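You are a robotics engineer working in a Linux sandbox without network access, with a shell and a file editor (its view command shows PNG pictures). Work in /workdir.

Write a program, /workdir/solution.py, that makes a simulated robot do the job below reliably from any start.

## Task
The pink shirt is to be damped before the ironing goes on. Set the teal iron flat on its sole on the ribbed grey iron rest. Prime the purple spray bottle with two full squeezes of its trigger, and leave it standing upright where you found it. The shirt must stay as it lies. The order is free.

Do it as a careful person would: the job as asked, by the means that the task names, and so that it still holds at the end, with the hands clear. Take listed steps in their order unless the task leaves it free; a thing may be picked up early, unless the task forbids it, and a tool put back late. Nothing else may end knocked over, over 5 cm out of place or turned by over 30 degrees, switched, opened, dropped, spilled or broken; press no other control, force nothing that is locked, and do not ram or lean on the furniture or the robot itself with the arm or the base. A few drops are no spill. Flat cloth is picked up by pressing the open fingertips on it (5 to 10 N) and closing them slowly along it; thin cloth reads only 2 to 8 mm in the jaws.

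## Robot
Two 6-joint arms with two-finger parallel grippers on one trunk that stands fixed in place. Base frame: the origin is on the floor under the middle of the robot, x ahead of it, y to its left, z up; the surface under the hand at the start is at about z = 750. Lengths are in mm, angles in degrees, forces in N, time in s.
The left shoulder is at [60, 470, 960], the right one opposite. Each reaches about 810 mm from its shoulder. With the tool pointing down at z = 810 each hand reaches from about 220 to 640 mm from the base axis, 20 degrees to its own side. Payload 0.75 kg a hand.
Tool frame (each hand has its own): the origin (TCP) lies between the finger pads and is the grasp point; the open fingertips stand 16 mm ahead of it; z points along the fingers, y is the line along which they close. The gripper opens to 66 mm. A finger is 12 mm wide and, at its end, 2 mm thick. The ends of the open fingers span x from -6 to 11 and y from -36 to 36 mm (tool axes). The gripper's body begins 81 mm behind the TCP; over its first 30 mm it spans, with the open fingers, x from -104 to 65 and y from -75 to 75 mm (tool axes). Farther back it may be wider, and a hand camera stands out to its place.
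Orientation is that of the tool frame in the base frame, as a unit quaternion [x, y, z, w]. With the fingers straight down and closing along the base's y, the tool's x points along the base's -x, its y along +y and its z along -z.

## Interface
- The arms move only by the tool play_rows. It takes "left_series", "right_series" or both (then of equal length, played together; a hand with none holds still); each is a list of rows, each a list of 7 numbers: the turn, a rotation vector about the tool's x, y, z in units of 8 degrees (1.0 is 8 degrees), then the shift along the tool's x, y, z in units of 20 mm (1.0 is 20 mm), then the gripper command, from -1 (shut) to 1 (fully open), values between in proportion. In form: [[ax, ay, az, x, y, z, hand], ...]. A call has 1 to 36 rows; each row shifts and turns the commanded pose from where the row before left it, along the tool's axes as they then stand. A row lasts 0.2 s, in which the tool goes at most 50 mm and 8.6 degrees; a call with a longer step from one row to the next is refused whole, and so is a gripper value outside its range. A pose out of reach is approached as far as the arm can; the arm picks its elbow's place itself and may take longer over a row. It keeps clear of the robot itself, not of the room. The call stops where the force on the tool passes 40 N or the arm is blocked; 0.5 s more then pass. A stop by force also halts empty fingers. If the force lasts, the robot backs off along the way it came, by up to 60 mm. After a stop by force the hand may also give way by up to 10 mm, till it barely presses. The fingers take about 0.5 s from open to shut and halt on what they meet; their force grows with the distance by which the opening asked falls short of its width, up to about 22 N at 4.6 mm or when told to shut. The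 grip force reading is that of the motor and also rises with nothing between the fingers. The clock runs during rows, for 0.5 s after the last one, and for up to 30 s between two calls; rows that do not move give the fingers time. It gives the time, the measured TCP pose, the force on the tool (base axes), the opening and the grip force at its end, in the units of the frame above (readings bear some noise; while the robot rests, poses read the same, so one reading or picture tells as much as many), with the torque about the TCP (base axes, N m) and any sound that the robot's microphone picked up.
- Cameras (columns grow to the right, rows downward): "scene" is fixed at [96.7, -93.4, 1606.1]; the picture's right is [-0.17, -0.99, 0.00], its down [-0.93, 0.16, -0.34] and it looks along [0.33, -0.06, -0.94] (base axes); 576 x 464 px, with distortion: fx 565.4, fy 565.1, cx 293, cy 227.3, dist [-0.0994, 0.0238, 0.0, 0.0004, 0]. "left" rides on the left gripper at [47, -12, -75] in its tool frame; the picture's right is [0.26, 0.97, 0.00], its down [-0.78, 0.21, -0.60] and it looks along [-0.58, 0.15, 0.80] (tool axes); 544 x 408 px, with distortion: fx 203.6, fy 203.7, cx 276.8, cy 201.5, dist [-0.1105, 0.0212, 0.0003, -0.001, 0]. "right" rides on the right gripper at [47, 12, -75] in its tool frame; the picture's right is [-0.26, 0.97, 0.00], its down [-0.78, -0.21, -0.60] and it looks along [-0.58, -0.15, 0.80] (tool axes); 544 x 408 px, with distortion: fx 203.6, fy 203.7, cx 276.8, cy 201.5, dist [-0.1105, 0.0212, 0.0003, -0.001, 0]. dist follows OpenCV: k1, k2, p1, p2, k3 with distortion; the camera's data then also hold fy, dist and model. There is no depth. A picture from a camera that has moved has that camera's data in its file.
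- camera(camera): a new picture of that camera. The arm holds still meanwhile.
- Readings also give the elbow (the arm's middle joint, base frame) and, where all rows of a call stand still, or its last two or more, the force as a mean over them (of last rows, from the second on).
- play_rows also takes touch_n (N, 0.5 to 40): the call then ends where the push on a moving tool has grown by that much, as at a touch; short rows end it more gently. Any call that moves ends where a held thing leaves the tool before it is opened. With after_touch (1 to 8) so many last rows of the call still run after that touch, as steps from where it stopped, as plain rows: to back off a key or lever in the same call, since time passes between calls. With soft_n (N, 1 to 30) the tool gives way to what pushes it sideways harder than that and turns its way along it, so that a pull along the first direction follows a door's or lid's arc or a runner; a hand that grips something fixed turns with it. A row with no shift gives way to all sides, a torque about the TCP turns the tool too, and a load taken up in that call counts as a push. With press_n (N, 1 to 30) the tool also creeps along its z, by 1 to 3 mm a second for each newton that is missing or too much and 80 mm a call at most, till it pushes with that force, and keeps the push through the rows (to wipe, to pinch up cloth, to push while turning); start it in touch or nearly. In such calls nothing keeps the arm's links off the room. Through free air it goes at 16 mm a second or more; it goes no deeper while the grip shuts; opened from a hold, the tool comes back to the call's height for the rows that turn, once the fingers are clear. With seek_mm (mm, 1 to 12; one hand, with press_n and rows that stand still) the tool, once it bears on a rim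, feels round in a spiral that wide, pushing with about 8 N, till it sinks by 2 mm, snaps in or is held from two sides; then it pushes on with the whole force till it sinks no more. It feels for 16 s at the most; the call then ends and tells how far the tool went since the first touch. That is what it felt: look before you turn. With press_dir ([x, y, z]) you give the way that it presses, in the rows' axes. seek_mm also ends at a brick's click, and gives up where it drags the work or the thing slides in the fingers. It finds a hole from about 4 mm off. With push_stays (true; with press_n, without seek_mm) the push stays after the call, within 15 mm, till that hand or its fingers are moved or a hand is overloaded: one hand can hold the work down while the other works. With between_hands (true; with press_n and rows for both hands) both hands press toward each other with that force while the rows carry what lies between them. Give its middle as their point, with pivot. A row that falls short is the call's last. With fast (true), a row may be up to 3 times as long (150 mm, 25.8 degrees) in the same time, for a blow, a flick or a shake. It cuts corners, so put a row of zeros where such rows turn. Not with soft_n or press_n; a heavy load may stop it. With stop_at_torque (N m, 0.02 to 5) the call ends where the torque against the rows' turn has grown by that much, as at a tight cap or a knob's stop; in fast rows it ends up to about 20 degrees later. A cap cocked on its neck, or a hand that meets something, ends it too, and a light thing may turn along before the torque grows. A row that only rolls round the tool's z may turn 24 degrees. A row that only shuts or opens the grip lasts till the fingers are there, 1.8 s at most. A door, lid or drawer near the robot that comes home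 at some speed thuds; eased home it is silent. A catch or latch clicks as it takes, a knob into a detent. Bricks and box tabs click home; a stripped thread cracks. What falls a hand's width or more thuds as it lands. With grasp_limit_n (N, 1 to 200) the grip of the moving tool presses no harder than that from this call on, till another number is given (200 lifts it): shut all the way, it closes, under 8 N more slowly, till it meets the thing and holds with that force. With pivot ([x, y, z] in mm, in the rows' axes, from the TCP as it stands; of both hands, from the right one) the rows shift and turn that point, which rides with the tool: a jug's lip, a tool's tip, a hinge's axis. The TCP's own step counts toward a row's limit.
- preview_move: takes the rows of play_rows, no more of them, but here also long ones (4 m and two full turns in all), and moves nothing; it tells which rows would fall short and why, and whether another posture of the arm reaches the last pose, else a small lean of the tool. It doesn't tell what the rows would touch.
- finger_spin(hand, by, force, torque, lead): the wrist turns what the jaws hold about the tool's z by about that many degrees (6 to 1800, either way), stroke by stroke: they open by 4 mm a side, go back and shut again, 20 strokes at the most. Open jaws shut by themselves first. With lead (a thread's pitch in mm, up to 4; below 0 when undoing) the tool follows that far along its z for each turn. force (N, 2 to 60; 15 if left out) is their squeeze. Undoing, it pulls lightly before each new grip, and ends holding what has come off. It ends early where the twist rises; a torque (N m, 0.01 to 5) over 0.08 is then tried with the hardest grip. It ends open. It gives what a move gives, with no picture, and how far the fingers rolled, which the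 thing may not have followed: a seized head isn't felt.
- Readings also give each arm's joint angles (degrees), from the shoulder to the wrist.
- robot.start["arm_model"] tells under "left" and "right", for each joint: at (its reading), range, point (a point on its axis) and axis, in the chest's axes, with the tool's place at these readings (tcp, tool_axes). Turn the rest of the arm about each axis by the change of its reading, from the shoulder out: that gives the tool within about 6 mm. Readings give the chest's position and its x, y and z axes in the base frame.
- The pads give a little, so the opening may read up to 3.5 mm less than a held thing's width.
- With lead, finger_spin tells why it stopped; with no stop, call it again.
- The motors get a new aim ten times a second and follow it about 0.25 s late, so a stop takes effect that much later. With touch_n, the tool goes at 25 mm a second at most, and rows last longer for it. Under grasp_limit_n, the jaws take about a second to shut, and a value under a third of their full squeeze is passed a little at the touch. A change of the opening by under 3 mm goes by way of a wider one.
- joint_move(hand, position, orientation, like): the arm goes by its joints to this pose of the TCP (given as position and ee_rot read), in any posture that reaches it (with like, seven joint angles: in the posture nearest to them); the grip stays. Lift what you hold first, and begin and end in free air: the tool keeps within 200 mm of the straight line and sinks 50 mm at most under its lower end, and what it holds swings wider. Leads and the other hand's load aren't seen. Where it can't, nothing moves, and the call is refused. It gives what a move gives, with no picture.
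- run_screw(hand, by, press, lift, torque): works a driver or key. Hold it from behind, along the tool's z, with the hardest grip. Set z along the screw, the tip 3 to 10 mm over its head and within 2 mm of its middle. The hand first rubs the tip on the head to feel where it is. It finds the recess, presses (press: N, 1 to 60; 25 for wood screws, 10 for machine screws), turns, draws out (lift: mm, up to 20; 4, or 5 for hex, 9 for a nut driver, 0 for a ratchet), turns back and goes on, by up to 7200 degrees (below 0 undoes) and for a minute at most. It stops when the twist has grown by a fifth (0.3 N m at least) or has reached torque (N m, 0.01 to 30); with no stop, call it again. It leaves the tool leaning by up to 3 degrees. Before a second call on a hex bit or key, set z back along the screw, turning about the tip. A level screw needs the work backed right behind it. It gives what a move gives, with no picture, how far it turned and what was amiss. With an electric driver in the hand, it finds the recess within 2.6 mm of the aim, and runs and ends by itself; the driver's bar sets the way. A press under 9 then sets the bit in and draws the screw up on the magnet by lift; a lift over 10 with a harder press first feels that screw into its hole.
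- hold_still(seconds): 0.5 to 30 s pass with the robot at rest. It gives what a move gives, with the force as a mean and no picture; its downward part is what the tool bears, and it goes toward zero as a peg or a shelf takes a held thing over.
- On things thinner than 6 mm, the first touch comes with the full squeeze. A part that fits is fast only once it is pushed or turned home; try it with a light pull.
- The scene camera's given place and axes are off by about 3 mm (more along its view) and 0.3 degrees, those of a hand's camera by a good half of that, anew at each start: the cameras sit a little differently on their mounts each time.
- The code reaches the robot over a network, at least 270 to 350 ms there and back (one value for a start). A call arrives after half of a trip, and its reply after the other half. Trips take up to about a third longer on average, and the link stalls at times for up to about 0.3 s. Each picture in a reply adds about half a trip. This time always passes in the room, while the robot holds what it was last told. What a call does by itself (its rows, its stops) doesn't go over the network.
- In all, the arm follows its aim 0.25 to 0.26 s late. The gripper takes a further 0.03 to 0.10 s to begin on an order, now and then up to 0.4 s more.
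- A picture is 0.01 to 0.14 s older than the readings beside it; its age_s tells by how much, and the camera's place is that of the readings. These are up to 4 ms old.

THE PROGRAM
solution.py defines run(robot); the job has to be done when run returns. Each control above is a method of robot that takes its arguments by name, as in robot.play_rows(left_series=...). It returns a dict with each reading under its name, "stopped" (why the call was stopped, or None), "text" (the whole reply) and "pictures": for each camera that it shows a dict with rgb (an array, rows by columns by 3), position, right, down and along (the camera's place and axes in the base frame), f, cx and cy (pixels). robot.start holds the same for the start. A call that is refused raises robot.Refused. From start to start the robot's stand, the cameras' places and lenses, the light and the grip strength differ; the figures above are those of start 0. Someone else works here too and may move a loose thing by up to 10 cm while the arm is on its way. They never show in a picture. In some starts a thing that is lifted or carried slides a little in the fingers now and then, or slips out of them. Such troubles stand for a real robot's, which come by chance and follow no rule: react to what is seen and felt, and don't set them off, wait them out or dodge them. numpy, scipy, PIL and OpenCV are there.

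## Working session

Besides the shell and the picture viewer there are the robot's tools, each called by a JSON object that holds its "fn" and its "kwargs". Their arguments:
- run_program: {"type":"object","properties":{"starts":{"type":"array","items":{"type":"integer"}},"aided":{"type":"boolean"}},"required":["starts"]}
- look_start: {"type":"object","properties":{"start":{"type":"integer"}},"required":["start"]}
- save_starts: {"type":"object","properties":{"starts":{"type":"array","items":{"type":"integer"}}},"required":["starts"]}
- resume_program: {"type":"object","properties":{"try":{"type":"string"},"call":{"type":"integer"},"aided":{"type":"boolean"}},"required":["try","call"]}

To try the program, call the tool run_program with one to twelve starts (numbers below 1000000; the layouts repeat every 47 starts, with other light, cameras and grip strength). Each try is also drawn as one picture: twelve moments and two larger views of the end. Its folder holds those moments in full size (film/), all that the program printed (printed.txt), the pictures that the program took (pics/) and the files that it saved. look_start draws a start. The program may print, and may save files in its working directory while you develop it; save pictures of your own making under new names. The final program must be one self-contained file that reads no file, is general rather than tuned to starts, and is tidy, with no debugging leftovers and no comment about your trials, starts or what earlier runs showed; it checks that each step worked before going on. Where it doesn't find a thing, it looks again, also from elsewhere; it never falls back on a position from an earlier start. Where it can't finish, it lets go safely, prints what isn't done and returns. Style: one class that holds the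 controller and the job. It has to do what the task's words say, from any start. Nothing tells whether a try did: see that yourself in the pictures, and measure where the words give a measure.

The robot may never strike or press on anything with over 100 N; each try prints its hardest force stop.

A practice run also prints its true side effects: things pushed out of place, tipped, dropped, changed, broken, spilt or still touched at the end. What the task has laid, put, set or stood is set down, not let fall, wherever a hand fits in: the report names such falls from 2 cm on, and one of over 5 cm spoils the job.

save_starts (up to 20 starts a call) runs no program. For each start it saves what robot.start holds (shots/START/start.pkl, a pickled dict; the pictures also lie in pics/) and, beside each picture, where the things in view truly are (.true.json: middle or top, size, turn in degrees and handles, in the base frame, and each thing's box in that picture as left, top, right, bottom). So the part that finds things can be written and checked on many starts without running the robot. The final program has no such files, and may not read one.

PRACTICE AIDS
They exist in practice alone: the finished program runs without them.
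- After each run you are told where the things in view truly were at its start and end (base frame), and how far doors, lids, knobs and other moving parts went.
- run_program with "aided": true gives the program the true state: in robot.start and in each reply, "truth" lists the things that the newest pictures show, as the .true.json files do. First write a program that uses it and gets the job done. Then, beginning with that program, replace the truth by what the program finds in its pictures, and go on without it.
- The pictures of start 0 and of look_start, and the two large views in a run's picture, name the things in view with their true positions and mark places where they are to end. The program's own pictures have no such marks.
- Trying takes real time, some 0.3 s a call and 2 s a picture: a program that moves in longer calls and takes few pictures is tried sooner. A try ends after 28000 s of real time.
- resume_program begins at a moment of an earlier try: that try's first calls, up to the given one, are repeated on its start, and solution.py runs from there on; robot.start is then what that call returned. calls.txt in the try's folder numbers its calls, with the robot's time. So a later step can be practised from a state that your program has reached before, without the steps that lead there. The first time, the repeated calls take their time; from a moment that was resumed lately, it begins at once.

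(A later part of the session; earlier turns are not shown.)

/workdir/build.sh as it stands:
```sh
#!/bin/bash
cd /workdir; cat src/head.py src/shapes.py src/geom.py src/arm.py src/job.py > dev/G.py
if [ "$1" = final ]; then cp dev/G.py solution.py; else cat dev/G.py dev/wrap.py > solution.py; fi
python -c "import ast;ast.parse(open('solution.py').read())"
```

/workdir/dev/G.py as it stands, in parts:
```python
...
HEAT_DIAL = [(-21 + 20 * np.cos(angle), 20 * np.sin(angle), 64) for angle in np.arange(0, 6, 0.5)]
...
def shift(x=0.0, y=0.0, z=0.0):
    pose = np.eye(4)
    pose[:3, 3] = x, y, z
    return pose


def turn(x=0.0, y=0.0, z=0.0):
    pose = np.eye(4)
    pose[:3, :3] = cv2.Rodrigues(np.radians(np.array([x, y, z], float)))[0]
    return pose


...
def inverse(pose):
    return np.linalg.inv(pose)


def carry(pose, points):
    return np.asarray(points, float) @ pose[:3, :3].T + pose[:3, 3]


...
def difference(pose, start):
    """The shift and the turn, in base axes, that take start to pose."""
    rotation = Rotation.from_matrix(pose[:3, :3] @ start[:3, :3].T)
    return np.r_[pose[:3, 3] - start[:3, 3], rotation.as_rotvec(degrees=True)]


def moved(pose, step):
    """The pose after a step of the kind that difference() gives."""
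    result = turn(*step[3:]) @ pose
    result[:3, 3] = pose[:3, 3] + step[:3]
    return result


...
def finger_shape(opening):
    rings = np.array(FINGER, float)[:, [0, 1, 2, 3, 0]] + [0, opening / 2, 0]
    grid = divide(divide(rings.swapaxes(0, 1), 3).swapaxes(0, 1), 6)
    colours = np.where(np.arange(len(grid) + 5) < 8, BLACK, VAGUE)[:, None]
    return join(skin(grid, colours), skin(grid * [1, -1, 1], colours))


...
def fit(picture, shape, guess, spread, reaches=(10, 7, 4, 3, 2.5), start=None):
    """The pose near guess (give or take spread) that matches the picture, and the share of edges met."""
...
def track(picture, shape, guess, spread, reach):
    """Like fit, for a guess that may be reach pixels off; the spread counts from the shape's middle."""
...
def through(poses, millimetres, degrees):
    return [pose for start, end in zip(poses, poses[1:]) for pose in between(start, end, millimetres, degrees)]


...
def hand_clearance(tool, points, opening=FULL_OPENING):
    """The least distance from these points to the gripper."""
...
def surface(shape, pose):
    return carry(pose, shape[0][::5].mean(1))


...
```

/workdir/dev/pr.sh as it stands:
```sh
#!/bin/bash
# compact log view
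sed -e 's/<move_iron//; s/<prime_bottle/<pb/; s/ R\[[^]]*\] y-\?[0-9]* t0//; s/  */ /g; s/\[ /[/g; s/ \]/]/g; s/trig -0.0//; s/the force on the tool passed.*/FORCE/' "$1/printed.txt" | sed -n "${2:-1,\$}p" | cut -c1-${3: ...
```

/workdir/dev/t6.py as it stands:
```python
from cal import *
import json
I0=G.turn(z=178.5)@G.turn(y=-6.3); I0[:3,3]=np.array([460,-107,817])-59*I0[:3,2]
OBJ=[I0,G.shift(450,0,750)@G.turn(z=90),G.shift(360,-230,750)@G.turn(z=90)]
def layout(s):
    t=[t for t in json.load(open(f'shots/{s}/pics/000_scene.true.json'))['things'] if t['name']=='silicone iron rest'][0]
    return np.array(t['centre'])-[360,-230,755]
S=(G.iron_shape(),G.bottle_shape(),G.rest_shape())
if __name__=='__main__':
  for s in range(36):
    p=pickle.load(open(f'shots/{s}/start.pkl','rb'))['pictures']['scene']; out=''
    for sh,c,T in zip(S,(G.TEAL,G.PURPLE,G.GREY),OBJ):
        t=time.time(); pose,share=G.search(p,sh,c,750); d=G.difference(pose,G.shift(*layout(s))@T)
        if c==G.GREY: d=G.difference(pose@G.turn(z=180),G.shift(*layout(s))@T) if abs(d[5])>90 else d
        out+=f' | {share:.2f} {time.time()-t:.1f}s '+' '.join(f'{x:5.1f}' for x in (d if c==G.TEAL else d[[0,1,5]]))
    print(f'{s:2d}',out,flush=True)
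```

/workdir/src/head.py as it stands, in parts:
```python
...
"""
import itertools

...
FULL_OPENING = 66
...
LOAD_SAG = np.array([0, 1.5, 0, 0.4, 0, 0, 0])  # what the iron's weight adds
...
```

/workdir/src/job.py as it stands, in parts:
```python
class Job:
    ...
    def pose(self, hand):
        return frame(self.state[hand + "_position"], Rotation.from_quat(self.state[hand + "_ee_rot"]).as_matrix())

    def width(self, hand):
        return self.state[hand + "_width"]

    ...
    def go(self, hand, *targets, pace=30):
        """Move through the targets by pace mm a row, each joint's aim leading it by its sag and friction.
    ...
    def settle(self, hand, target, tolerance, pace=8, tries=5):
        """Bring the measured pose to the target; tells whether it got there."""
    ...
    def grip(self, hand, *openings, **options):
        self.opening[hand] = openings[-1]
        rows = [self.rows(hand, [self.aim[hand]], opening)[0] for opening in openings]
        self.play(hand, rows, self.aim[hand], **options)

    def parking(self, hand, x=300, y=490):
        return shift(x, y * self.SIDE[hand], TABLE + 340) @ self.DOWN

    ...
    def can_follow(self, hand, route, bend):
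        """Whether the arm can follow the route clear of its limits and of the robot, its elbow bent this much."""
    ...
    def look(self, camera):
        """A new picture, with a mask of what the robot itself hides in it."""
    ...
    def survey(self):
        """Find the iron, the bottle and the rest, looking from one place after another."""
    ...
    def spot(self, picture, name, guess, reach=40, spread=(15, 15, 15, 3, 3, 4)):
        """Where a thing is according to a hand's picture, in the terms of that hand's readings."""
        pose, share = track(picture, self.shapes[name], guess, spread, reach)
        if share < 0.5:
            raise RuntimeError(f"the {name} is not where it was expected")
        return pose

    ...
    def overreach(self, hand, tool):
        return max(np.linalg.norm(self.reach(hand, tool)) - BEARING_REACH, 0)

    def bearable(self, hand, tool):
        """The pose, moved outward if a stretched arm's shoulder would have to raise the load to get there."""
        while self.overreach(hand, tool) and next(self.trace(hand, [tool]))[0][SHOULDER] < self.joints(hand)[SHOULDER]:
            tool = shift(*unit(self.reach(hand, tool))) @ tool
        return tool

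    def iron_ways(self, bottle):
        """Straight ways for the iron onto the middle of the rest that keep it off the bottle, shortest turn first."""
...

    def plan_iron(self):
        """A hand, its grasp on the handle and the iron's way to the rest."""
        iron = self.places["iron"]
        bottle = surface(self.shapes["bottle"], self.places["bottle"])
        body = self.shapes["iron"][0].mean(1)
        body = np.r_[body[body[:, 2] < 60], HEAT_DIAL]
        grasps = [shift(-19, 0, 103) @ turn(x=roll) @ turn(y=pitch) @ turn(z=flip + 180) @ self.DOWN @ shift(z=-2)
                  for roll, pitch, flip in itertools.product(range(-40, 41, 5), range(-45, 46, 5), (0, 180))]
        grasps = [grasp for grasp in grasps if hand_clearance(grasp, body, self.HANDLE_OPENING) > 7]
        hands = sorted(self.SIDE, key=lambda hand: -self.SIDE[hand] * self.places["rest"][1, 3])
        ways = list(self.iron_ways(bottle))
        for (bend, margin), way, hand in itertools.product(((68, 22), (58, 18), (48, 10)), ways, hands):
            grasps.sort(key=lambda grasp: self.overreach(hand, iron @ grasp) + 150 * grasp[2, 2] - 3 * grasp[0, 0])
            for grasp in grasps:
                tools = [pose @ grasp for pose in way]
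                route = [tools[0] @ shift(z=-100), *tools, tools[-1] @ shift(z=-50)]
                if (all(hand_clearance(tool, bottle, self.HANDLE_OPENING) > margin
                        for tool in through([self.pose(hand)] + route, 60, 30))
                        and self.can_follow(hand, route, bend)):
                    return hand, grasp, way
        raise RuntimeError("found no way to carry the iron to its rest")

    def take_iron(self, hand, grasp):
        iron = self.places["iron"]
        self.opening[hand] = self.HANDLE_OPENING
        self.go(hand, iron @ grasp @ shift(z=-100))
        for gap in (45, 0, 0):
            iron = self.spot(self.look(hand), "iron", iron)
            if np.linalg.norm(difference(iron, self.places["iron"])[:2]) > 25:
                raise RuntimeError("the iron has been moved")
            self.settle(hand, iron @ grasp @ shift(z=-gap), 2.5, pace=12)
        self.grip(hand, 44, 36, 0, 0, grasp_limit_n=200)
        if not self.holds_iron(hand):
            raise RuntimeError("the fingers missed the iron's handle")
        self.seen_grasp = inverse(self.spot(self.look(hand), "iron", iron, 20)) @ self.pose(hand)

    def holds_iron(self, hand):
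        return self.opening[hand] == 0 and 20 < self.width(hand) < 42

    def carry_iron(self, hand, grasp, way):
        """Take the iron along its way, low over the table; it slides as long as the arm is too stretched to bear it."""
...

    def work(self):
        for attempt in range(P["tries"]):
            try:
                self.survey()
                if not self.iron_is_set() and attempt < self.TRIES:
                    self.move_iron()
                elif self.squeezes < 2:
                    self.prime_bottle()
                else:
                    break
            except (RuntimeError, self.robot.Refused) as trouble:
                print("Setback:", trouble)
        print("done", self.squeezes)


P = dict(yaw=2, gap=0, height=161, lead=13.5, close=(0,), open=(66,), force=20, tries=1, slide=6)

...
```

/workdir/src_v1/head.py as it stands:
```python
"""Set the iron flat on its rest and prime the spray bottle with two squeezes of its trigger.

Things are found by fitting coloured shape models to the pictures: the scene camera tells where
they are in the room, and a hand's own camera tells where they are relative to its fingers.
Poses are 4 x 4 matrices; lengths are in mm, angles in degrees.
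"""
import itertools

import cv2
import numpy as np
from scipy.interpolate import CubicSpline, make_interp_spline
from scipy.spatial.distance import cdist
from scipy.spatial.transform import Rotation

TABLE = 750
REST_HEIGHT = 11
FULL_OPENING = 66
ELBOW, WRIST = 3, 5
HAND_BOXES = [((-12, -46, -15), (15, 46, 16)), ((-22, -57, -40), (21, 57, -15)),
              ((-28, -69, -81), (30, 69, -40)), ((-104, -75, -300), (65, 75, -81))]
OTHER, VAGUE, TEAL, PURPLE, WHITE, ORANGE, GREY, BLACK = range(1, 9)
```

```bash
cd /workdir; cat dev/t9.py; python dev/t9.py | cut -c1-200; dev/pr.sh runs/017_start0 1,100 200 | grep -E "PLAN|set_down|carry_iron|grasp change"; dev/pr.sh runs/017_start2 1,100 200 | grep -E "PLAN|set_down|carry_iron|grasp change"
```

```text
from t6 import *
class R:
    Refused=RuntimeError
    def preview_move(s,**k): return {'text':''}
d=pickle.load(open('shots/6/start.pkl','rb')); r=R(); r.start=d
def parked(places):
    j=G.Job(r); j.places=places; st=dict(d)
    for h in j.SIDE:
        T=j.parking(h); q=list(j.trace(h,G.between(j.aim[h],T,60,20)))[-1][0]
        j.aim[h]=T; st[h+'_joint angles']=q; st[h+'_position']=T[:3,3]; st[h+'_ee_rot']=Rot.from_matrix(T[:3,:3]).as_quat()
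    j.state=st; return j
if __name__=='__main__':
  for s in range(6):
    L=G.shift(*layout(s)); j=parked(dict(zip(('iron','bottle','rest'),[L@T for T in OBJ])))
    t=time.time(); out=j.plan_iron(); t=time.time()-t
    tools=[p@out[1] for p in out[2]]; Q=np.array([q for q,_ in j.trace(out[0],G.through([j.pose(out[0]),tools[0]],60,20)+tools[1:])])[-len(tools):]
    b=G.surface(j.shapes['bottle'],j.places['bottle'])
    print(layout(s),out[0],Rot.from_matrix((out[1]@G.inverse(j.DOWN))[:3,:3]).as_euler('XYZ',degrees=True),len(out[2]),round(G.heading(out[2][-1])),'t',round(t,1),'clear',round(min(G.hand_clearance(t,b,56) for t in tools)))
    print('   sh',Q[:,1].round(),'el',Q[:,3].round(),'wr',Q[:,5].round(),'over',np.round([j.overreach(out[0],t) for t in tools]))
    j.places['iron']=out[2][-1]; print('    ',j.plan_bottle())
[0. 0. 0.] right [-25.  30.  -0.] 9 90 t 0.3 clear 23
   sh [29. 26. 23. 22. 21. 20. 20. 21. 21.] el [ 95. 101. 105. 108. 109. 110. 111. 110. 110.] wr [23. 23. 27. 33. 41. 48. 56. 62. 68.] over [0 0 0 0 0 0 0 0 0]
     ('left', 1, 0)
[100. 100.   0.] right [-40.  40.  -0.] 9 90 t 4.5 clear 33
   sh [50. 46. 44. 43. 43. 44. 46. 47. 49.] el [62. 70. 74. 76. 76. 75. 73. 69. 66.] wr [18. 20. 29. 39. 50. 60. 70. 80. 89.] over [96. 77. 65. 60. 59. 63. 70. 79. 88.]
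     ('left', 1, 0)
[100.  50.   0.] right [-30.  40. 180.] 9 90 t 0.3 clear 26
   sh [45. 42. 40. 39. 39. 39. 40. 41. 43.] el [69. 75. 79. 81. 82. 81. 80. 78. 76.] wr [24. 26. 33. 41. 50. 60. 69. 77. 85.] over [79. 62. 51. 45. 43. 45. 49. 55. 61.]
     ('left', 1, 0)
[ 0. 50.  0.] right [-35.  30.  -0.] 9 90 t 0.4 clear 32
   sh [33. 29. 27. 25. 24. 24. 25. 26. 27.] el [ 91.  98. 102. 105. 107. 107. 106. 105. 103.] wr [16. 14. 20. 29. 39. 48. 57. 65. 72.] over [10.  0.  0.  0.  0.  0.  0.  0.  0.]
     ('left', 1, 0)
[50. 50.  0.] right [-35.  40.  -0.] 9 90 t 0.4 clear 31
   sh [38. 35. 33. 33. 33. 33. 35. 36. 37.] el [85. 90. 93. 95. 95. 94. 92. 90. 88.] wr [12. 18. 28. 38. 48. 58. 67. 75. 83.] over [33. 16.  5.  0.  0.  4. 10. 17. 24.]
     ('left', 1, 0)
[ 50. 100.   0.] right [-40.  35.  -0.] 9 90 t 0.3 clear 34
   sh [43. 40. 37. 36. 36. 37. 38. 39. 41.] el [74. 81. 86. 88. 89. 88. 86. 84. 81.] wr [16. 16. 25. 35. 45. 55. 65. 74. 83.] over [65. 44. 30. 23. 21. 24. 30. 37. 46.]
     ('left', 1, 0)
PLAN right [-25. 25. -0.] 9 [355.7 -237.1 761.] yaw 89.9 tilt 0.0
PIC 5 scene carry_iron I[460, -106, 817] y178 t6 z745 B[450, 8, 862] y-90 t0 
 . 31.6 carry_iron r n8 [475.2 -128.9 867.2] F [2 1 -5] w 32.6 21.6 [39.6 25.6 98.5 -1.6 24. -116.7] I[451, -122, 818] y168 t4 z750 B[450, 8, 862] y-90 t0  
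 . 33.7 settle<carry_iron r n6 [472.9 -130.6 887.6] F [-4 -2 -12] w 32.5 21.9 [39.6 23.4 97.3 -1.1 28.4 -117.1] I[452, -125, 835] y165 t3 z772 B[450, 8, 862] y-90 t0  
PIC 6 right carry_iron I[452, -125, 836] y165 t3 z772 B[450, 8, 862] y-90 t0 
 grasp change [-0.3 0.5 1.3 -1.9 -5.8 2.3]
 . 36.3 settle<carry_iron r n6 [461.2 -149.6 888.2] F [5 6 -11] w 32.5 21.7 [41.8 20.3 102.4 -17.9 28. -90.8] I[444, -141, 836] y154 t4 z770 B[450, 8, 862] y-90 t0  
PIC 7 right carry_iron I[444, -141, 836] y154 t4 z770 B[450, 8, 862] y-90 t0 
 grasp change [0.4 0.5 1.4 -2. -5.6 2.2]
 . 39.3 settle<carry_iron r n6 [444.8 -166.9 888.3] F [7 9 -11] w 32.5 22.1 [44.4 17.7 106.7 -30.7 31. -68.3] I[431, -155, 837] y143 t4 z769 B[450, 8, 862] y-90 t0  
PIC 8 right carry_iron I[431, -155, 837] y143 t4 z769 B[450, 8, 862] y-90 t0 
 grasp change [1. 0.5 1.4 -2.1 -5.3 2.1]
 . 42.0 settle<carry_iron r n6 [430.1 -186.2 890.3] F [0 0 -12] w 32.5 21.2 [46.8 15.9 109.4 -38.9 37.1 -49.8] I[421, -172, 840] y132 t5 z770 B[450, 8, 862] y-90 t0  
PIC 9 right carry_iron I[421, -172, 840] y132 t5 z770 B[450, 8, 862] y-90 t0 
 grasp change [1.9 0.5 1.3 -1.9 -5.1 2.]
 . 44.6 settle<carry_iron r n6 [413.8 -203.6 890.9] F [7 6 -8] w 32.5 22.0 [49.1 14.8 111.2 -42.1 43.9 -36.] I[409, -188, 841] y120 t5 z770 B[450, 8, 862] y-90 t0  
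PIC 10 right carry_iron I[409, -188, 841] y121 t5 z770 B[450, 8, 862] y-90 t0 
 grasp change [1.6 0.3 1. -2. -5.5 2.1]
 . 47.3 settle<carry_iron r n6 [396.2 -222. 888.1] F [5 7 -10] w 32.5 22.2 [50.9 14.5 112.5 -42.6 50.8 -25.4] I[395, -206, 839] y110 t6 z766 B[450, 8, 862] y-90 t0  
PIC 11 right carry_iron I[395, -206, 839] y110 t6 z766 B[450, 8, 862] y-90 t0 
 grasp change [2.9 0.4 0.8 -2.1 -4.9 2.]
 . 50.0 settle<carry_iron r n6 [380.1 -238.1 887.] F [1 1 -8] w 32.5 22.5 [52.4 14.7 112.9 -41.6 57.6 -15.4] I[384, -222, 838] y99 t7 z765 B[450, 8, 862] y-90 t0  
PIC 12 right carry_iron I[384, -221, 838] y99 t7 z765 B[450, 8, 862] y-90 t0 
 grasp change [-0.5 1.8 1.9 -2.2 -5.5 1.9]
 . 52.6 settle<carry_iron r n6 [365.4 -252.5 888.4] F [0 0 -11] w 32.5 21.8 [53.1 14.7 112.9 -39.4 63.6 -6.7] I[373, -235, 841] y89 t5 z771 B[450, 8, 862] y-90 t0  
PIC 13 right carry_iron I[373, -235, 841] y89 t5 z771 B[450, 8, 862] y-90 t0 
 grasp change [-0.4 1.5 1.8 -2.6 -3.5 1.3]
 . 55.4 set_down r n6 [367.1 -251.6 882.6] F [2 3 -8] w 32.5 21.9 [53. 15.4 113.1 -39.9 62.4 -5.9] I[375, -234, 835] y89 t5 z766 B[450, 8, 862] y-90 t0  
 . 57.4 set_down r n6 [366.1 -252.7 876.1] F [2 2 -8] w 32.5 21.8 [53. 16. 113.7 -40.2 61.8 -5.2] I[373, -235, 829] y89 t4 z760 B[450, 8, 862] y-90 t0  
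 . 59.5 set_down r n6 [365.5 -254.7 870.3] F [-3 -6 -10] w 32.5 21.7 [53. 16.8 114.1 -40.7 61.3 -3.8] I[372, -235, 824] y89 t2 z761 B[450, 8, 862] y-90 t0  
 . 61.6 set_down r n6 [366.6 -253.4 865.7] F [-3 -7 -6] w 32.5 22.4 [53. 17.5 114.1 -41.1 60.7 -3.5] I[373, -232, 820] y91 t0 z761 B[450, 8, 862] y-90 t0  
 . 63.6 set_down r n6 [366.9 -253.1 865.2] F [-4 -4 2] w 32.5 21.8 [53.1 17.6 114.2 -41.5 60.5 -3.] I[373, -232, 820] y91 t0 z761 B[450, 8, 862] y-90 t0  
 . 65.7 set_down r n6 [367.7 -252.3 863.8] F [-6 -11 5] w 32.5 21.6 [52.9 17.7 114.2 -41.4 59.9 -3.4] I[373, -232, 820] y91 t0 z761 B[450, 8, 862] y-90 t0  
 . 67.9 set_down r n6 [369.9 -251.3 860.8] F [-2 -9 5] w 31.6 22.1 [52.9 18.3 114.1 -42. 59.4 -3.3] I[373, -231, 820] y91 t0 z761 B[450, 8, 862] y-90 t0  
 . 69.9 set_down r n6 [370.7 -250.4 856.9] F [4 -9 7] w 30.0 21.8 [53. 19. 114. -42.5 59. -2.6] I[373, -231, 820] y91 t0 z761 B[450, 8, 862] y-90 t0  
 . 71.6 set_down r n4 [371.2 -250.4 856.7] F [4 7 2] w 29.9 21.5 [52.9 19. 114. -42.5 58.9 -2.6] I[373, -231, 820] y91 t0 z761 B[450, 8, 862] y-90 t0  
 . 73.7 set_down r n4 [371.6 -248.9 856.] F [6 9 -2] w 53.7 0.0 [52.9 19. 114.1 -42.5 58.3 -2.2] I[373, -231, 820] y91 t0 z761 B[450, 8, 862] y-90 t0  
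PLAN right [-30. 40. 180.] 9 [454.4 -183.8 761.] yaw 89.8 tilt 0.0
PIC 5 scene carry_iron I[561, -55, 817] y178 t6 z745 B[550, 58, 862] y-90 t0 
 . 35.4 carry_iron r n23 [518. -120.1 870.5] F [1 2 0] w 31.7 29.2 [49.8 38.6 80.4 -53.8 50.5 136.1] I[506, -119, 820] y136 t1 z759 B[550, 58, 862] y-90 t0  
 . 37.2 settle<carry_iron r n5 [522.3 -119.5 883.1] F [-1 -3 -11] w 31.7 29.1 [49.4 38.6 77.2 -50.2 53.2 132.4] I[510, -118, 832] y134 t2 z768 B[550, 58, 862] y-90 t0  
PIC 6 right carry_iron I[510, -118, 833] y134 t2 z769 B[550, 58, 862] y-90 t0 
 grasp change [3.1 -1.8 2.5 2.9 1.5 -0.3]
 . 39.8 settle<carry_iron r n6 [505.7 -138.3 885.7] F [8 10 -11] w 31.7 28.6 [50.9 38.5 77.2 -50.5 62.3 141.1] I[495, -135, 835] y123 t2 z773 B[550, 58, 862] y-90 t0  
PIC 7 right carry_iron I[495, -135, 835] y123 t2 z773 B[550, 58, 862] y-90 t0 
 grasp change [0.2 -1.4 0.7 2.5 -1.8 -1.4]
 . 42.3 settle<carry_iron r n6 [484.7 -159. 885.6] F [8 9 -10] w 31.7 28.8 [52. 38.5 77.9 -49.5 70.8 149.5] I[476, -154, 834] y112 t2 z771 B[550, 58, 862] y-90 t0  
PIC 8 right carry_iron I[476, -154, 834] y112 t2 z771 B[550, 58, 862] y-90 t0 
 grasp change [-1.2 -1.4 -0.3 2.7 -2.8 -1.4]
 . 44.9 settle<carry_iron r n6 [470.8 -172.9 890.9] F [-3 -4 -9] w 31.7 28.8 [52.3 39.3 75.5 -46.9 79.2 155.7] I[464, -166, 839] y102 t2 z775 B[550, 58, 862] y-90 t0  
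 . 46.5 settle<carry_iron r n4 [469. -175.7 885.6] F [-4 -8 -9] w 31.7 29.2 [52.3 39.5 76.3 -47. 78.9 156.2] I[462, -169, 834] y102 t3 z769 B[550, 58, 862] y-90 t0  
PIC 9 right carry_iron I[462, -169, 834] y102 t3 z769 B[550, 58, 862] y-90 t0 
 grasp change [-0.4 -1.8 -2.1 0.7 -1.5 -2.3]
 . 49.0 settle<carry_iron r n6 [454.1 -189. 886.9] F [1 2 -8] w 31.7 28.9 [52.2 41.1 73.8 -44.2 87. 162.6] I[449, -179, 837] y93 t2 z775 B[550, 58, 862] y-90 t0  
PIC 10 right carry_iron I[449, -179, 837] y93 t2 z775 B[550, 58, 862] y-90 t0 
 grasp change [5.5 -4.9 -5.1 -0.4 -1.4 0.2]
 . 51.5 set_down r n6 [453.8 -189.7 878.3] F [-5 -7 -9] w 31.7 29.1 [52.2 41.8 74.2 -44.2 86.2 163.6] I[449, -180, 828] y92 t2 z766 B[550, 58, 862] y-90 t0  
 . 53.6 set_down r n6 [454.6 -188.7 873.2] F [-10 -13 -8] w 31.7 29.2 [52.2 42.4 74.2 -44.3 85.7 164.] I[450, -179, 823] y92 t2 z761 B[550, 58, 862] y-90 t0  
 . 55.6 set_down r n6 [454.3 -187.2 871.5] F [-3 -1 -4] w 31.7 28.8 [52.3 42.6 74.2 -44.5 85.4 164.3] I[450, -178, 821] y93 t2 z761 B[550, 58, 862] y-90 t0  
 . 57.6 set_down r n6 [453.4 -187.3 870.2] F [-6 -1 2] w 31.7 28.6 [52.5 42.6 74.6 -44.7 85.2 165.] I[449, -178, 820] y92 t1 z761 B[550, 58, 862] y-90 t0  
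 . 59.6 set_down r n6 [453.8 -187.3 870.] F [-9 -1 6] w 31.7 28.7 [52.5 42.6 74.6 -44.7 85.2 164.9] I[449, -178, 820] y93 t1 z761 B[550, 58, 862] y-90 t0  
 . 61.6 set_down r n6 [454.9 -187.4 865.6] F [-6 1 7] w 30.1 29.2 [52.3 43. 74.5 -44.6 84.7 164.3] I[449, -178, 820] y93 t0 z761 B[550, 58, 862] y-90 t0  
 . 63.2 set_down r n4 [455. -187.3 865.7] F [1 5 4] w 30.1 28.7 [52.3 43. 74.5 -44.6 84.7 164.3] I[449, -178, 820] y93 t0 z761 B[550, 58, 862] y-90 t0  
 . 65.2 set_down r n4 [455.8 -186.3 865.1] F [1 3 1] w 54.0 0.0 [52.3 43. 74.5 -44.5 84.2 164.2] I[450, -178, 820] y93 t0 z761 B[550, 58, 862] y-90 t0  
```

```bash
cd /workdir; cp -r src src_v2; python - <<'EOF'
import re
s=open('src/job.py').read()
a=s.index("    def plan_iron(self):")
b=s.index("    def work(self):")
new='''    def plan_iron(self):
        """A hand, its grasp on the handle and the iron's way to the rest."""
        iron = self.places["iron"]
        bottle = surface(self.shapes["bottle"], self.places["bottle"])
        body = self.shapes["iron"][0].mean(1)
        body = np.r_[body[body[:, 2] < 60], HEAT_DIAL]
        grasps = [shift(-16, 0, 103) @ turn(x=roll) @ turn(y=pitch) @ turn(z=flip) @ self.DOWN @ shift(z=-1)
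                  for roll, pitch, flip in itertools.product(range(-40, 41, 5), range(-45, 46, 5), (0, 180))]
        grasps = [grasp for grasp in grasps if hand_clearance(grasp, body, self.HANDLE_OPENING) > 7]
        hands = sorted(self.SIDE, key=lambda hand: -self.SIDE[hand] * self.places["rest"][1, 3])
        ways = list(self.iron_ways(bottle))
        for (bend, margin), way, hand in itertools.product(((68, 22), (58, 18), (48, 10)), ways, hands):
            grasps.sort(key=lambda grasp: self.overreach(hand, iron @ grasp) + 150 * grasp[2, 2] - 6 * grasp[2, 0])
            for grasp in grasps:
                tools = [pose @ grasp for pose in way]
                route = [tools[0] @ shift(z=-100), *tools, tools[-1] @ shift(z=-50)]
                if (all(hand_clearance(tool, bottle, self.HANDLE_OPENING) > margin
                        for tool in through([self.pose(hand)] + route, 60, 30))
                        and self.can_follow(hand, route, bend)):
                    return hand, grasp, way
        raise RuntimeError("found no way to carry the iron to its rest")

    def take_iron(self, hand, grasp):
        iron = self.places["iron"]
        self.opening[hand] = self.HANDLE_OPENING
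        self.go(hand, iron @ grasp @ shift(z=-100))
        for gap in (45, 0, 0):
            iron = self.spot(self.look(hand), "iron", iron)
            if np.linalg.norm(difference(iron, self.places["iron"])[:2]) > 25:
                raise RuntimeError("the iron has been moved")
            self.settle(hand, iron @ grasp @ shift(z=-gap), 2.5, pace=12)
        self.grip(hand, 44, 36, 0, 0, grasp_limit_n=200)
        if not self.holds_iron(hand):
            raise RuntimeError("the fingers missed the iron's handle")

    def holds_iron(self, hand):
        return self.opening[hand] == 0 and 20 < self.width(hand) < 42

    def carry_iron(self, hand, grasp, way):
        """Take the iron along its way, low over the table; it slides as long as the arm is too stretched to bear it."""
        offset = shift(*difference(self.pose(hand), way[0] @ grasp)[:3])
        held = inverse(offset @ way[0]) @ self.pose(hand)
        tools = [offset @ pose @ held for pose in way]
        slid = np.argmin([self.overreach(hand, tool) for tool in tools])
        if slid:
            self.go(hand, *tools[1:slid + 1], pace=6)
        self.sag[hand] = self.sag[hand] - LOAD_SAG
        for tool in tools[slid:]:
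            tool = shift(z=tools[-1][2, 3] + 16 - tool[2, 3]) @ tool
            self.settle(hand, self.bearable(hand, tool), 5, pace=10, tries=2)
            if not self.holds_iron(hand):
                raise RuntimeError("the iron slipped out of the fingers")
        self.settle(hand, self.bearable(hand, tool), 2.5, tries=2)

    def set_down(self, hand):
        """Lower the iron until the hand falls short of its aim and no longer feels the weight."""
        above, shortfall = self.pose(hand), 0
        for _ in range(16):
            height = self.pose(hand)[2, 3] - 7
            self.go(hand, shift(z=height - above[2, 3]) @ above, pace=3)
            shortfall = max(shortfall + self.pose(hand)[2, 3] - height, 0)
            if shortfall > (8 if self.state[hand + "_contact_force"][2] > 0 else 22) or not self.holds_iron(hand):
                return

    def move_iron(self):
        hand, grasp, way = self.plan_iron()
        with self.attempt():
            self.take_iron(hand, grasp)
        unloaded_sag = self.sag[hand]
        if self.holds_iron(hand):
            with self.attempt():
                self.carry_iron(hand, grasp, way)
        for _ in range(3):
            with self.attempt():
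                if self.holds_iron(hand):
                    self.set_down(hand)
                break
        self.sag[hand] = unloaded_sag
        with self.attempt():
            if self.holds_iron(hand):
                self.go(hand, self.pose(hand), pace=3)
        if self.opening[hand] == 0:
            self.grip(hand, 27, 32, 40, self.HANDLE_OPENING)
        self.withdraw(hand)

    def withdraw(self, hand):
        back = self.pose(hand) @ shift(z=-50)
        self.go(hand, back, pace=10)
        self.opening[hand] = FULL_OPENING
        self.go(hand, shift(z=50) @ moved(back, 0.15 * difference(self.parking(hand), back)), self.parking(hand))

    # The bottle

    @staticmethod
    def straddle(side, pitch, gap, height, lead=15):
        """The tool in the bottle's axes: one finger behind the neck, the other before the trigger."""
        return (shift(lead, 0, height) @ turn(z=-88 * side) @ turn(y=90 + pitch)) @ shift(z=-gap)

    def plan_bottle(self):
        bottle = self.places["bottle"]
        iron = surface(self.shapes["iron"], self.places["iron"])
        hands = sorted(self.SIDE, key=lambda hand: -self.SIDE[hand] * (bottle[1, 3] - self.places["iron"][1, 3]))
        for bend, pitch, hand, side in itertools.product((55, 42), (0, 8, 16, 24, 32), hands, (1, -1)):
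            route = [bottle @ self.straddle(side, pitch, gap, height) for gap, height in ((130, 230), (110, 150), (-15, 150))]
            if all(hand_clearance(tool, iron) > 12 for tool in through(route, 40, 20)) and self.can_follow(hand, route, bend):
                return hand, side, pitch
        raise RuntimeError("found no way to reach the trigger")

    def prime_bottle(self):
        hand, side, pitch = self.plan_bottle()
        bottle = self.places["bottle"]
        offsets = []

        def target(gap, height, lead=15):
            jaws = self.jaws[hand] = np.median(offsets, 0) if offsets else np.zeros(3)
            return bottle @ self.straddle(side, pitch, gap, height, lead) @ shift(*-jaws)

        with self.attempt():
            self.go(hand, target(130, 230), target(110, 150))
            for gap, tolerance in ((65, 3), (35, 1.5), (35, 1.2), (0, 1.5), (0, 1.2)):
                picture = self.look(hand)
                if gap > 20:
                    fingers, share = fit(dict(picture, hidden=0 * picture["hidden"]), finger_shape(self.width(hand)),
                                         self.pose(hand), (1.5, 1.5, 2, 0.1, 0.1, 0.1))
                    if share > 0.4:
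                        offsets.append(carry(inverse(self.pose(hand)), fingers[:3, 3]))
                bottle = self.spot(picture, "bottle", bottle)
                self.settle(hand, target(gap, 149, 14.5), tolerance, pace=6)
            self.settle(hand, target(0, P["height"], P["lead"]), 1.2, pace=3)
            while self.squeezes < 2:
                track(self.look(hand), self.shapes["bottle"], bottle, (5, 5, 3, 2, 2, 6), 20)
                self.grip(hand, 0, grasp_limit_n=P["force"])
                shut = self.width(hand)
                self.grip(hand, FULL_OPENING)
                if not 40 < shut < 53:
                    raise RuntimeError("the trigger did not go home")
                self.squeezes += 1
        if carry(inverse(self.pose(hand)), carry(bottle, (0, 0, 150)))[2] < 25:
            for gap in (0, 0, 35):
                with self.attempt():
                    bottle = self.spot(self.look(hand), "bottle", bottle, 20, (5, 5, 3, 2, 2, 6))
                with self.attempt():
                    self.settle(hand, target(gap, 147), 1.5, pace=3, tries=3)
        self.withdraw(hand)

    @contextlib.contextmanager
    def attempt(self):
        """Report a step that goes wrong, and go on after it."""
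        try:
            yield
        except (RuntimeError, self.robot.Refused) as trouble:
            print("Setback:", trouble)

'''
s=s[:a]+new+s[b:]
s=s.replace('''            try:
                self.survey()''','''            with self.attempt():
                self.survey()''').replace('''            except (RuntimeError, self.robot.Refused) as trouble:
                print("Setback:", trouble)
        print("done"''','''        print("done"''')
s=s.replace('P = dict(yaw=2, gap=0, height=161, lead=13.5, close=(0,), open=(66,), force=20, tries=1, slide=6)','P = dict(height=161, lead=13.5, force=20, tries=7)')
open('src/job.py','w').write(s)
h=open('src/head.py').read().replace("import itertools","import contextlib\nimport itertools")
open('src/head.py','w').write(h)
EOF
./build.sh; python dev/t9.py | grep -v "   sh"
```

```text
[0. 0. 0.] right [-25.  25.   0.] 9 90 t 0.2 clear 24
     ('left', 1, 0)
[100. 100.   0.] right [-40.  35.   0.] 9 90 t 4.4 clear 34
     ('left', 1, 0)
[100.  50.   0.] right [-35.  40.   0.] 9 90 t 0.3 clear 31
     ('left', 1, 0)
[ 0. 50.  0.] right [-35.  30.   0.] 9 90 t 0.3 clear 32
     ('left', 1, 0)
[50. 50.  0.] right [-35.  40.   0.] 9 90 t 0.3 clear 31
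     ('left', 1, 0)
[ 50. 100.   0.] right [-40.  35.   0.] 9 90 t 0.2 clear 34
     ('left', 1, 0)
```

{"fn": "run_program", "kwargs": {"starts": [10,11,12,13,14,15,16,17,18,19,20,21], "aided": true}}

```text
start 10: the program ran to its end; ended at 122 s after 60 calls; force stops 0; side effects: none; picture: runs/018_start10/film.png
truly, at the start (base frame, mm): iron middle [510.0, -57.0, 817.0], turned 179.0 degrees; silicone iron rest middle [410.0, -180.0, 755.0], turned -90.0 degrees; linen spray trigger middle [500.0, 89.0, 930.0], turned to -0.0 degrees (shut 0.0, open 20.0); linen spray middle [500.0, 58.0, 862.0], turned -90.0 degrees; heat dial middle [525.0, -57.0, 817.0], turned to 0.0 degrees (shut 0.0, open 270.0); cord guard middle [652.0, -60.0, 842.0], turned to -10.0 degrees (shut -10.0, open 100.0); iron plug middle [360.0, -470.0, 755.0], turned 0.0 degrees; socket switch middle [432.0, -463.0, 752.0], turned to 12.0 degrees (shut -12.0, open 12.0)
truly, at the end (base frame, mm): iron middle [415.0, -187.0, 820.0], turned 90.0 degrees; silicone iron rest middle [410.0, -180.0, 755.0], turned -90.0 degrees; linen spray trigger middle [484.0, 107.0, 930.0], turned to -0.0 degrees (shut 0.0, open 20.0); cord guard middle [414.0, -325.0, 861.0], turned to -7.9 degrees (shut -10.0, open 100.0); iron plug middle [360.0, -470.0, 755.0], turned 0.0 degrees; socket switch middle [432.0, -463.0, 752.0], turned to 12.0 degrees (shut -12.0, open 12.0); heat dial middle [415.0, -202.0, 822.0], turned to 0.0 degrees (shut 0.0, open 270.0)
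truly, parts that move: linen spray trigger turns from 0 (shut) to 20 (open) degrees: -0 at the start, -0 to 20 on the way, -0 at the end; heat dial turns from 0 (shut) to 270 (open) degrees: 0 at the start, 0 to 0 on the way, 0 at the end; cord guard turns from -10 (shut) to 100 (open) degrees: -10 at the start, -10 to -7.4 on the way, -7.9 at the end; socket switch turns from -12 (shut) to 12 (open) degrees: 12 at the start, 12 to 12 on the way, 12 at the end
 65.9 0.9 [  58.9   47.1   88.9 -113.1   69.4  132. ]  I[415, -187, 820] y90 t0 z761 B[499, 71, 864] y-92 t3 R[410, -180, 755] y-90 t0 trig -0.0 
  . 107.0 settle<prime_bottle l n4 [499.9  70.9 903.7] F [ 1 -1 -2] w 65.7 0.4 [  59.1   47.1   89.  -112.5   69.6  131.8]  I[415, -187, 820] y90 t0 z761 B[498, 71, 864] y-92 t3 R[410, -180, 755] y-90 t0 trig -0.0 
   settled True [ 0.7 -0.5  0.5  0.2 -0.1 -0.3] sag [ 0.2 -0.3  0.1 -0.3 -0.1 -0. ]
PIC 13 left prime_bottle  I[415, -187, 820] y90 t0 z761 B[498, 71, 864] y-92 t3 R[410, -180, 755] y-90 t0 trig -0.0
   track [502.7  78.8 755.9] yaw 88.3 tilt 6.4 share 0.84 change [ 0.2 -0.6 -1.5 -2.1 -0.8 -0.3]
      jaws in bottle [ 10.7  -1.2 148.4   1.   -1.9   2.5] off [-0.6  2.2  2.4]
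  . 109.4 settle<prime_bottle l n5 [498.1  74.8 902.2] F [ 2 -1 -1] w 65.7 0.4 [  58.9   47.    90.9 -114.7   70.4  136. ]  I[415, -187, 820] y90 t0 z761 B[497, 74, 863] y-92 t2 R[410, -180, 755] y-90 t0 trig -0.0 
   settled True [ 0.8  0.5  0.6 -0.   0.2  0.2] sag [ 0.2 -0.4 -0.  -0.  -0.2 -0.3]
PIC 14 left prime_bottle  I[415, -187, 820] y90 t0 z761 B[497, 74, 863] y-92 t2 R[410, -180, 755] y-90 t0 trig -0.0
   track [502.5  78.9 754.6] yaw 88.4 tilt 4.9 share 0.81 change [-0.2  0.1 -1.4 -1.5 -0.2  0.1]
      jaws in bottle [ 10.6  -0.  148.2  -0.1  -1.5   1.7] off [-0.6  2.2  2.4]
  . 113.7 settle<prime_bottle l n15 [462.9  78.7 901. ] F [ 0  3 -1] w 65.6 0.1 [  62.6   44.6   96.4 -112.1   73.9  139.3]  I[415, -187, 820] y90 t0 z761 B[490, 77, 862] y-78 t0 R[410, -180, 755] y-90 t0 trig -0.0 
   settled True [ 0.3  0.4 -0.1 -0.1 -0.2  0.1] sag [ 0.1 -0.3 -0.1 -0.1 -0.  -0.1]
  . 116.4 withdraw<prime_bottle l n9 [413.4  79.  901.8] F [-2  2 -2] w 65.6 0.0 [  68.6   42.4  101.8 -107.9   78.8  141.2]  I[415, -187, 820] y90 t0 z761 B[490, 77, 862] y-78 t0 R[410, -180, 755] y-90 t0 trig -0.0 
  . 121.5 withdraw<prime_bottle l n21 [ 298.6  491.  1085.9] F [ 3  1 -2] w 65.6 0.0 [ -6.2 -22.4 107.5   1.4  95.   -6.4]  I[415, -187, 820] y90 t0 z761 R[410, -180, 755] y-90 t0 trig -0.0 
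   settled True [ 1.4 -1.   4.1  1.4  0.1  0.3] sag [ 1.  -0.  -0.8 -1.1  0.3  1.2]
   settled True [ 2.8  2.3 -1.6 -0.5  1.1 -0. ] sag [ 0.9  0.3 -0.6 -0.9  0.4  0.9]
PIC 15 scene overviews<survey  I[415, -187, 820] y90 t0 z761 R[410, -180, 755] y-90 t0 trig -0.0
   search 3 [ 408.6 -187.5  763. ] yaw 90.0 tilt 0.8 share 0.92
   search 4 [485.7  69.2 750. ] yaw 101.7 tilt 0.0 share 0.92
   search 7 [ 404.  -181.9  750. ] yaw 90.4 tilt 0.0 share 0.74
done 2

start 11: the program ran to its end; ended at 128 s after 61 calls; force stops 0; side effects: none; picture: runs/018_start11/film.png
truly, at the start (base frame, mm): iron middle [510.0, -7.0, 817.0], turned 179.0 degrees; silicone iron rest middle [410.0, -130.0, 755.0], turned -90.0 degrees; linen spray trigger middle [500.0, 139.0, 930.0], turned to -0.0 degrees (shut 0.0, open 20.0); heat dial middle [525.0, -7.0, 817.0], turned to 0.0 degrees (shut 0.0, open 270.0); linen spray middle [500.0, 108.0, 862.0], turned -90.0 degrees; iron plug middle [360.0, -420.0, 755.0], turned 0.0 degrees; cord guard middle [652.0, -10.0, 842.0], turned to -10.0 degrees (shut -10.0, open 100.0); socket switch middle [432.0, -413.0, 752.0], turned to 12.0 degrees (shut -12.0, open 12.0)
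truly, at the end (base frame, mm): iron middle [417.0, -121.0, 820.0], turned 90.0 degrees; silicone iron rest middle [410.0, -130.0, 755.0], turned -90.0 degrees; linen spray trigger middle [499.0, 145.0, 930.0], turned to -0.0 degrees (shut 0.0, open 20.0); iron plug middle [360.0, -420.0, 755.0], turned 0.0 degrees; cord guard middle [418.0, -260.0, 861.0], turned to -8.3 degrees (shut -10.0, open 100.0); socket switch middle [432.0, -413.0, 752.0], turned to 12.0 degrees (shut -12.0, open 12.0)
truly, parts that move: linen spray trigger turns from 0 (shut) to 20 (open) degrees: -0 at the start, -0 to 20 on the way, -0 at the end; heat dial turns from 0 (shut) to 270 (open) degrees: 0 at the start, 0 to 0 on the way, 0 at the end; cord guard turns from -10 (shut) to 100 (open) degrees: -10 at the start, -10 to -7 on the way, -8.3 at the end; socket switch turns from -12 (shut) to 12 (open) degrees: 12 at the start, 12 to 12 on the way, 12 at the end
0.3  0.4  0.2]
PIC 13 left prime_bottle  I[417, -121, 820] y90 t0 z761 B[499, 115, 862] y-90 t0 R[410, -130, 755] y-90 t0 trig -0.0
   track [498.4  88.9 758.5] yaw 85.5 tilt 2.5 share 0.88 change [-1.1 -0.2 -0.9 -1.   0.2 -0.2]
      jaws in bottle [ 11.9  -1.8 148.9  -0.2  -0.9   2.2] off [1.  1.9 1.3]
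  . 111.4 settle<prime_bottle l n5 [491.6  99.4 904.6] F [ 1  0 -2] w 66.0 0.1 [  57.3   43.3   99.8 -120.7   71.4  147.2]  I[417, -121, 820] y90 t0 z761 B[499, 115, 862] y-90 t0 R[410, -130, 755] y-90 t0 trig -0.0 
  . 113.1 settle<prime_bottle l n4 [492.1  98.4 906.6] F [ 3 -3 -3] w 66.0 0.0 [  57.4   43.3   99.2 -120.    71.3  146.9]  I[417, -121, 820] y90 t0 z761 B[499, 115, 862] y-90 t0 R[410, -130, 755] y-90 t0 trig -0.0 
   settled True [ 0.4  0.2  0.   0.1 -0.1 -0.3] sag [-0.1 -0.5 -0.  -0.6  0.1  0.2]
PIC 14 left prime_bottle  I[417, -121, 820] y90 t0 z761 B[499, 115, 862] y-90 t0 R[410, -130, 755] y-90 t0 trig -0.0
   track [498.   88.7 758.1] yaw 85.5 tilt 2.5 share 0.84 change [-0.4 -0.2 -0.4  0.   0.   0. ]
      jaws in bottle [ 15.    0.1 147.3   0.1   0.1   2.3] off [1.  1.9 1.3]
  . 117.7 settle<prime_bottle l n15 [458.3 100.4 907.5] F [-4  6 -1] w 66.0 0.0 [  61.1   41.1  104.4 -117.9   74.8  148.7]  I[417, -121, 820] y90 t0 z761 B[499, 115, 862] y-90 t0 R[410, -130, 755] y-90 t0 trig -0.0 
  . 119.3 settle<prime_bottle l n4 [457.2  98.8 905.4] F [ 2  0 -3] w 66.0 0.1 [  61.4   41.3  104.3 -117.6   74.6  148.2]  I[417, -121, 820] y90 t0 z761 B[499, 115, 862] y-90 t0 R[410, -130, 755] y-90 t0 trig -0.0 
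   settled True [ 0.   1.1 -0.4 -0.3 -0.1  0.1] sag [-0.  -0.2  0.  -0.5  0.4  0.5]
  . 122.1 withdraw<prime_bottle l n9 [407.9 102.5 903.3] F [-2  4 -3] w 66.0 0.1 [  67.5   39.4  110.2 -113.    79.6  150.4]  I[417, -121, 820] y90 t0 z761 B[499, 115, 862] y-90 t0 R[410, -130, 755] y-90 t0 trig -0.0 
  . 127.0 withdraw<prime_bottle l n20 [ 298.1  490.8 1090. ] F [ 1 -2  0] w 66.0 0.1 [ -5.6 -22.2 106.5   0.7  96.1  -5.3]  I[417, -121, 820] y90 t0 z761 R[410, -130, 755] y-90 t0 trig -0.0 
   settled True [ 1.9 -0.8  0.   0.8 -0.3 -0.3] sag [ 0.8 -0.3 -0.1 -0.9 -0.3  0.7]
   settled True [ 1.4  2.5 -2.9 -0.8  1.   0.2] sag [ 0.8  0.1  0.2 -0.7 -0.3  1. ]
PIC 15 scene overviews<survey  I[417, -121, 820] y90 t0 z761 R[410, -130, 755] y-90 t0 trig -0.0
   search 3 [ 419.2 -120.5  755.4] yaw 90.6 tilt 0.2 share 0.93
   search 4 [498.2 106.4 750. ] yaw 89.7 tilt 0.0 share 0.87
   search 7 [ 411.7 -130.1  750. ] yaw 90.3 tilt 0.0 share 0.50
done 2

start 12: the program ran to its end; ended at 141 s after 69 calls; force stops 0; side effects: none; picture: runs/018_start12/film.png
truly, at the start (base frame, mm): iron middle [460.0, -107.0, 817.0], turned 179.0 degrees; silicone iron rest middle [360.0, -230.0, 755.0], turned -90.0 degrees; linen spray trigger middle [450.0, 39.0, 930.0], turned to -0.0 degrees (shut 0.0, open 20.0); linen spray middle [450.0, 8.0, 862.0], turned -90.0 degrees; heat dial middle [475.0, -107.0, 817.0], turned to 0.0 degrees (shut 0.0, open 270.0); cord guard middle [602.0, -110.0, 842.0], turned to -10.0 degrees (shut -10.0, open 100.0); iron plug middle [310.0, -520.0, 755.0], turned 0.0 degrees; socket switch middle [382.0, -513.0, 752.0], turned to 12.0 degrees (shut -12.0, open 12.0)
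truly, at the end (base frame, mm): iron middle [369.0, -235.0, 820.0], turned 91.0 degrees; silicone iron rest middle [359.0, -230.0, 755.0], turned -90.0 degrees; linen spray trigger middle [442.0, 53.0, 930.0], turned to -0.0 degrees (shut 0.0, open 20.0); cord guard middle [372.0, -373.0, 861.0], turned to -7.9 degrees (shut -10.0, open 100.0); iron plug middle [310.0, -520.0, 755.0], turned 0.0 degrees; socket switch middle [382.0, -513.0, 752.0], turned to 12.0 degrees (shut -12.0, open 12.0); heat dial middle [370.0, -250.0, 822.0], turned to 0.0 degrees (shut 0.0, open 270.0)
truly, parts that move: linen spray trigger turns from 0 (shut) to 20 (open) degrees: -0 at the start, -0 to 20 on the way, -0 at the end; heat dial turns from 0 (shut) to 270 (open) degrees: 0 at the start, 0 to 0 on the way, 0 at the end; cord guard turns from -10 (shut) to 100 (open) degrees: -10 at the start, -10 to -7.9 on the way, -7.9 at the end; socket switch turns from -12 (shut) to 12 (open) degrees: 12 at the start, 12 to 12 on the way, 12 at the end
 0.   0.  -0. ]
PIC 13 left prime_bottle  I[369, -235, 820] y91 t0 z761 B[446, 19, 864] y-87 t2 R[359, -230, 755] y-90 t0 trig -0.0
   track [459.1   1.6 763.4] yaw 92.0 tilt 3.3 share 0.87 change [ 1.1  1.2  0.1 -1.8 -1.4  0.2]
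      jaws in bottle [  8.7  -2.9 147.8   1.1  -1.9   1.5] off [-0.5 -0.2  0.9]
  . 124.4 settle<prime_bottle l n6 [448.9  17.2 907.2] F [  5 -12  -4] w 65.8 0.0 [  67.9   53.2   77.5 -104.4   78.2  132.7]  I[369, -235, 820] y91 t0 z761 B[445, 23, 862] y-85 t0 R[359, -230, 755] y-90 t0 trig -0.0 
  . 126.1 settle<prime_bottle l n4 [448.9  17.1 907.5] F [ 1 -3 -3] w 65.8 0.1 [  67.9   53.1   77.5 -104.4   78.2  133. ]  I[369, -235, 820] y91 t0 z761 B[445, 23, 862] y-85 t0 R[359, -230, 755] y-90 t0 trig -0.0 
  . 127.9 settle<prime_bottle l n4 [448.8  18.  909.2] F [  4 -12  -6] w 65.8 0.1 [  67.9   53.1   77.4 -104.3   78.7  132.8]  I[369, -235, 820] y91 t0 z761 B[445, 23, 862] y-85 t0 R[359, -230, 755] y-90 t0 trig -0.0 
   settled True [ 0.4 -0.8  0.3  0.   0.  -0.3] sag [ 0.1 -0.6 -0.1 -0.1  0.1 -0.1]
PIC 14 left prime_bottle  I[369, -235, 820] y91 t0 z761 B[445, 23, 862] y-85 t0 R[359, -230, 755] y-90 t0 trig -0.0
   track [458.5   1.3 763. ] yaw 93.3 tilt 4.1 share 0.83 change [-0.6 -0.3 -0.4 -2.2 -0.   1.4]
      jaws in bottle [ 10.5  -0.4 147.6  -0.1  -2.2   0.8] off [-0.5 -0.2  0.9]
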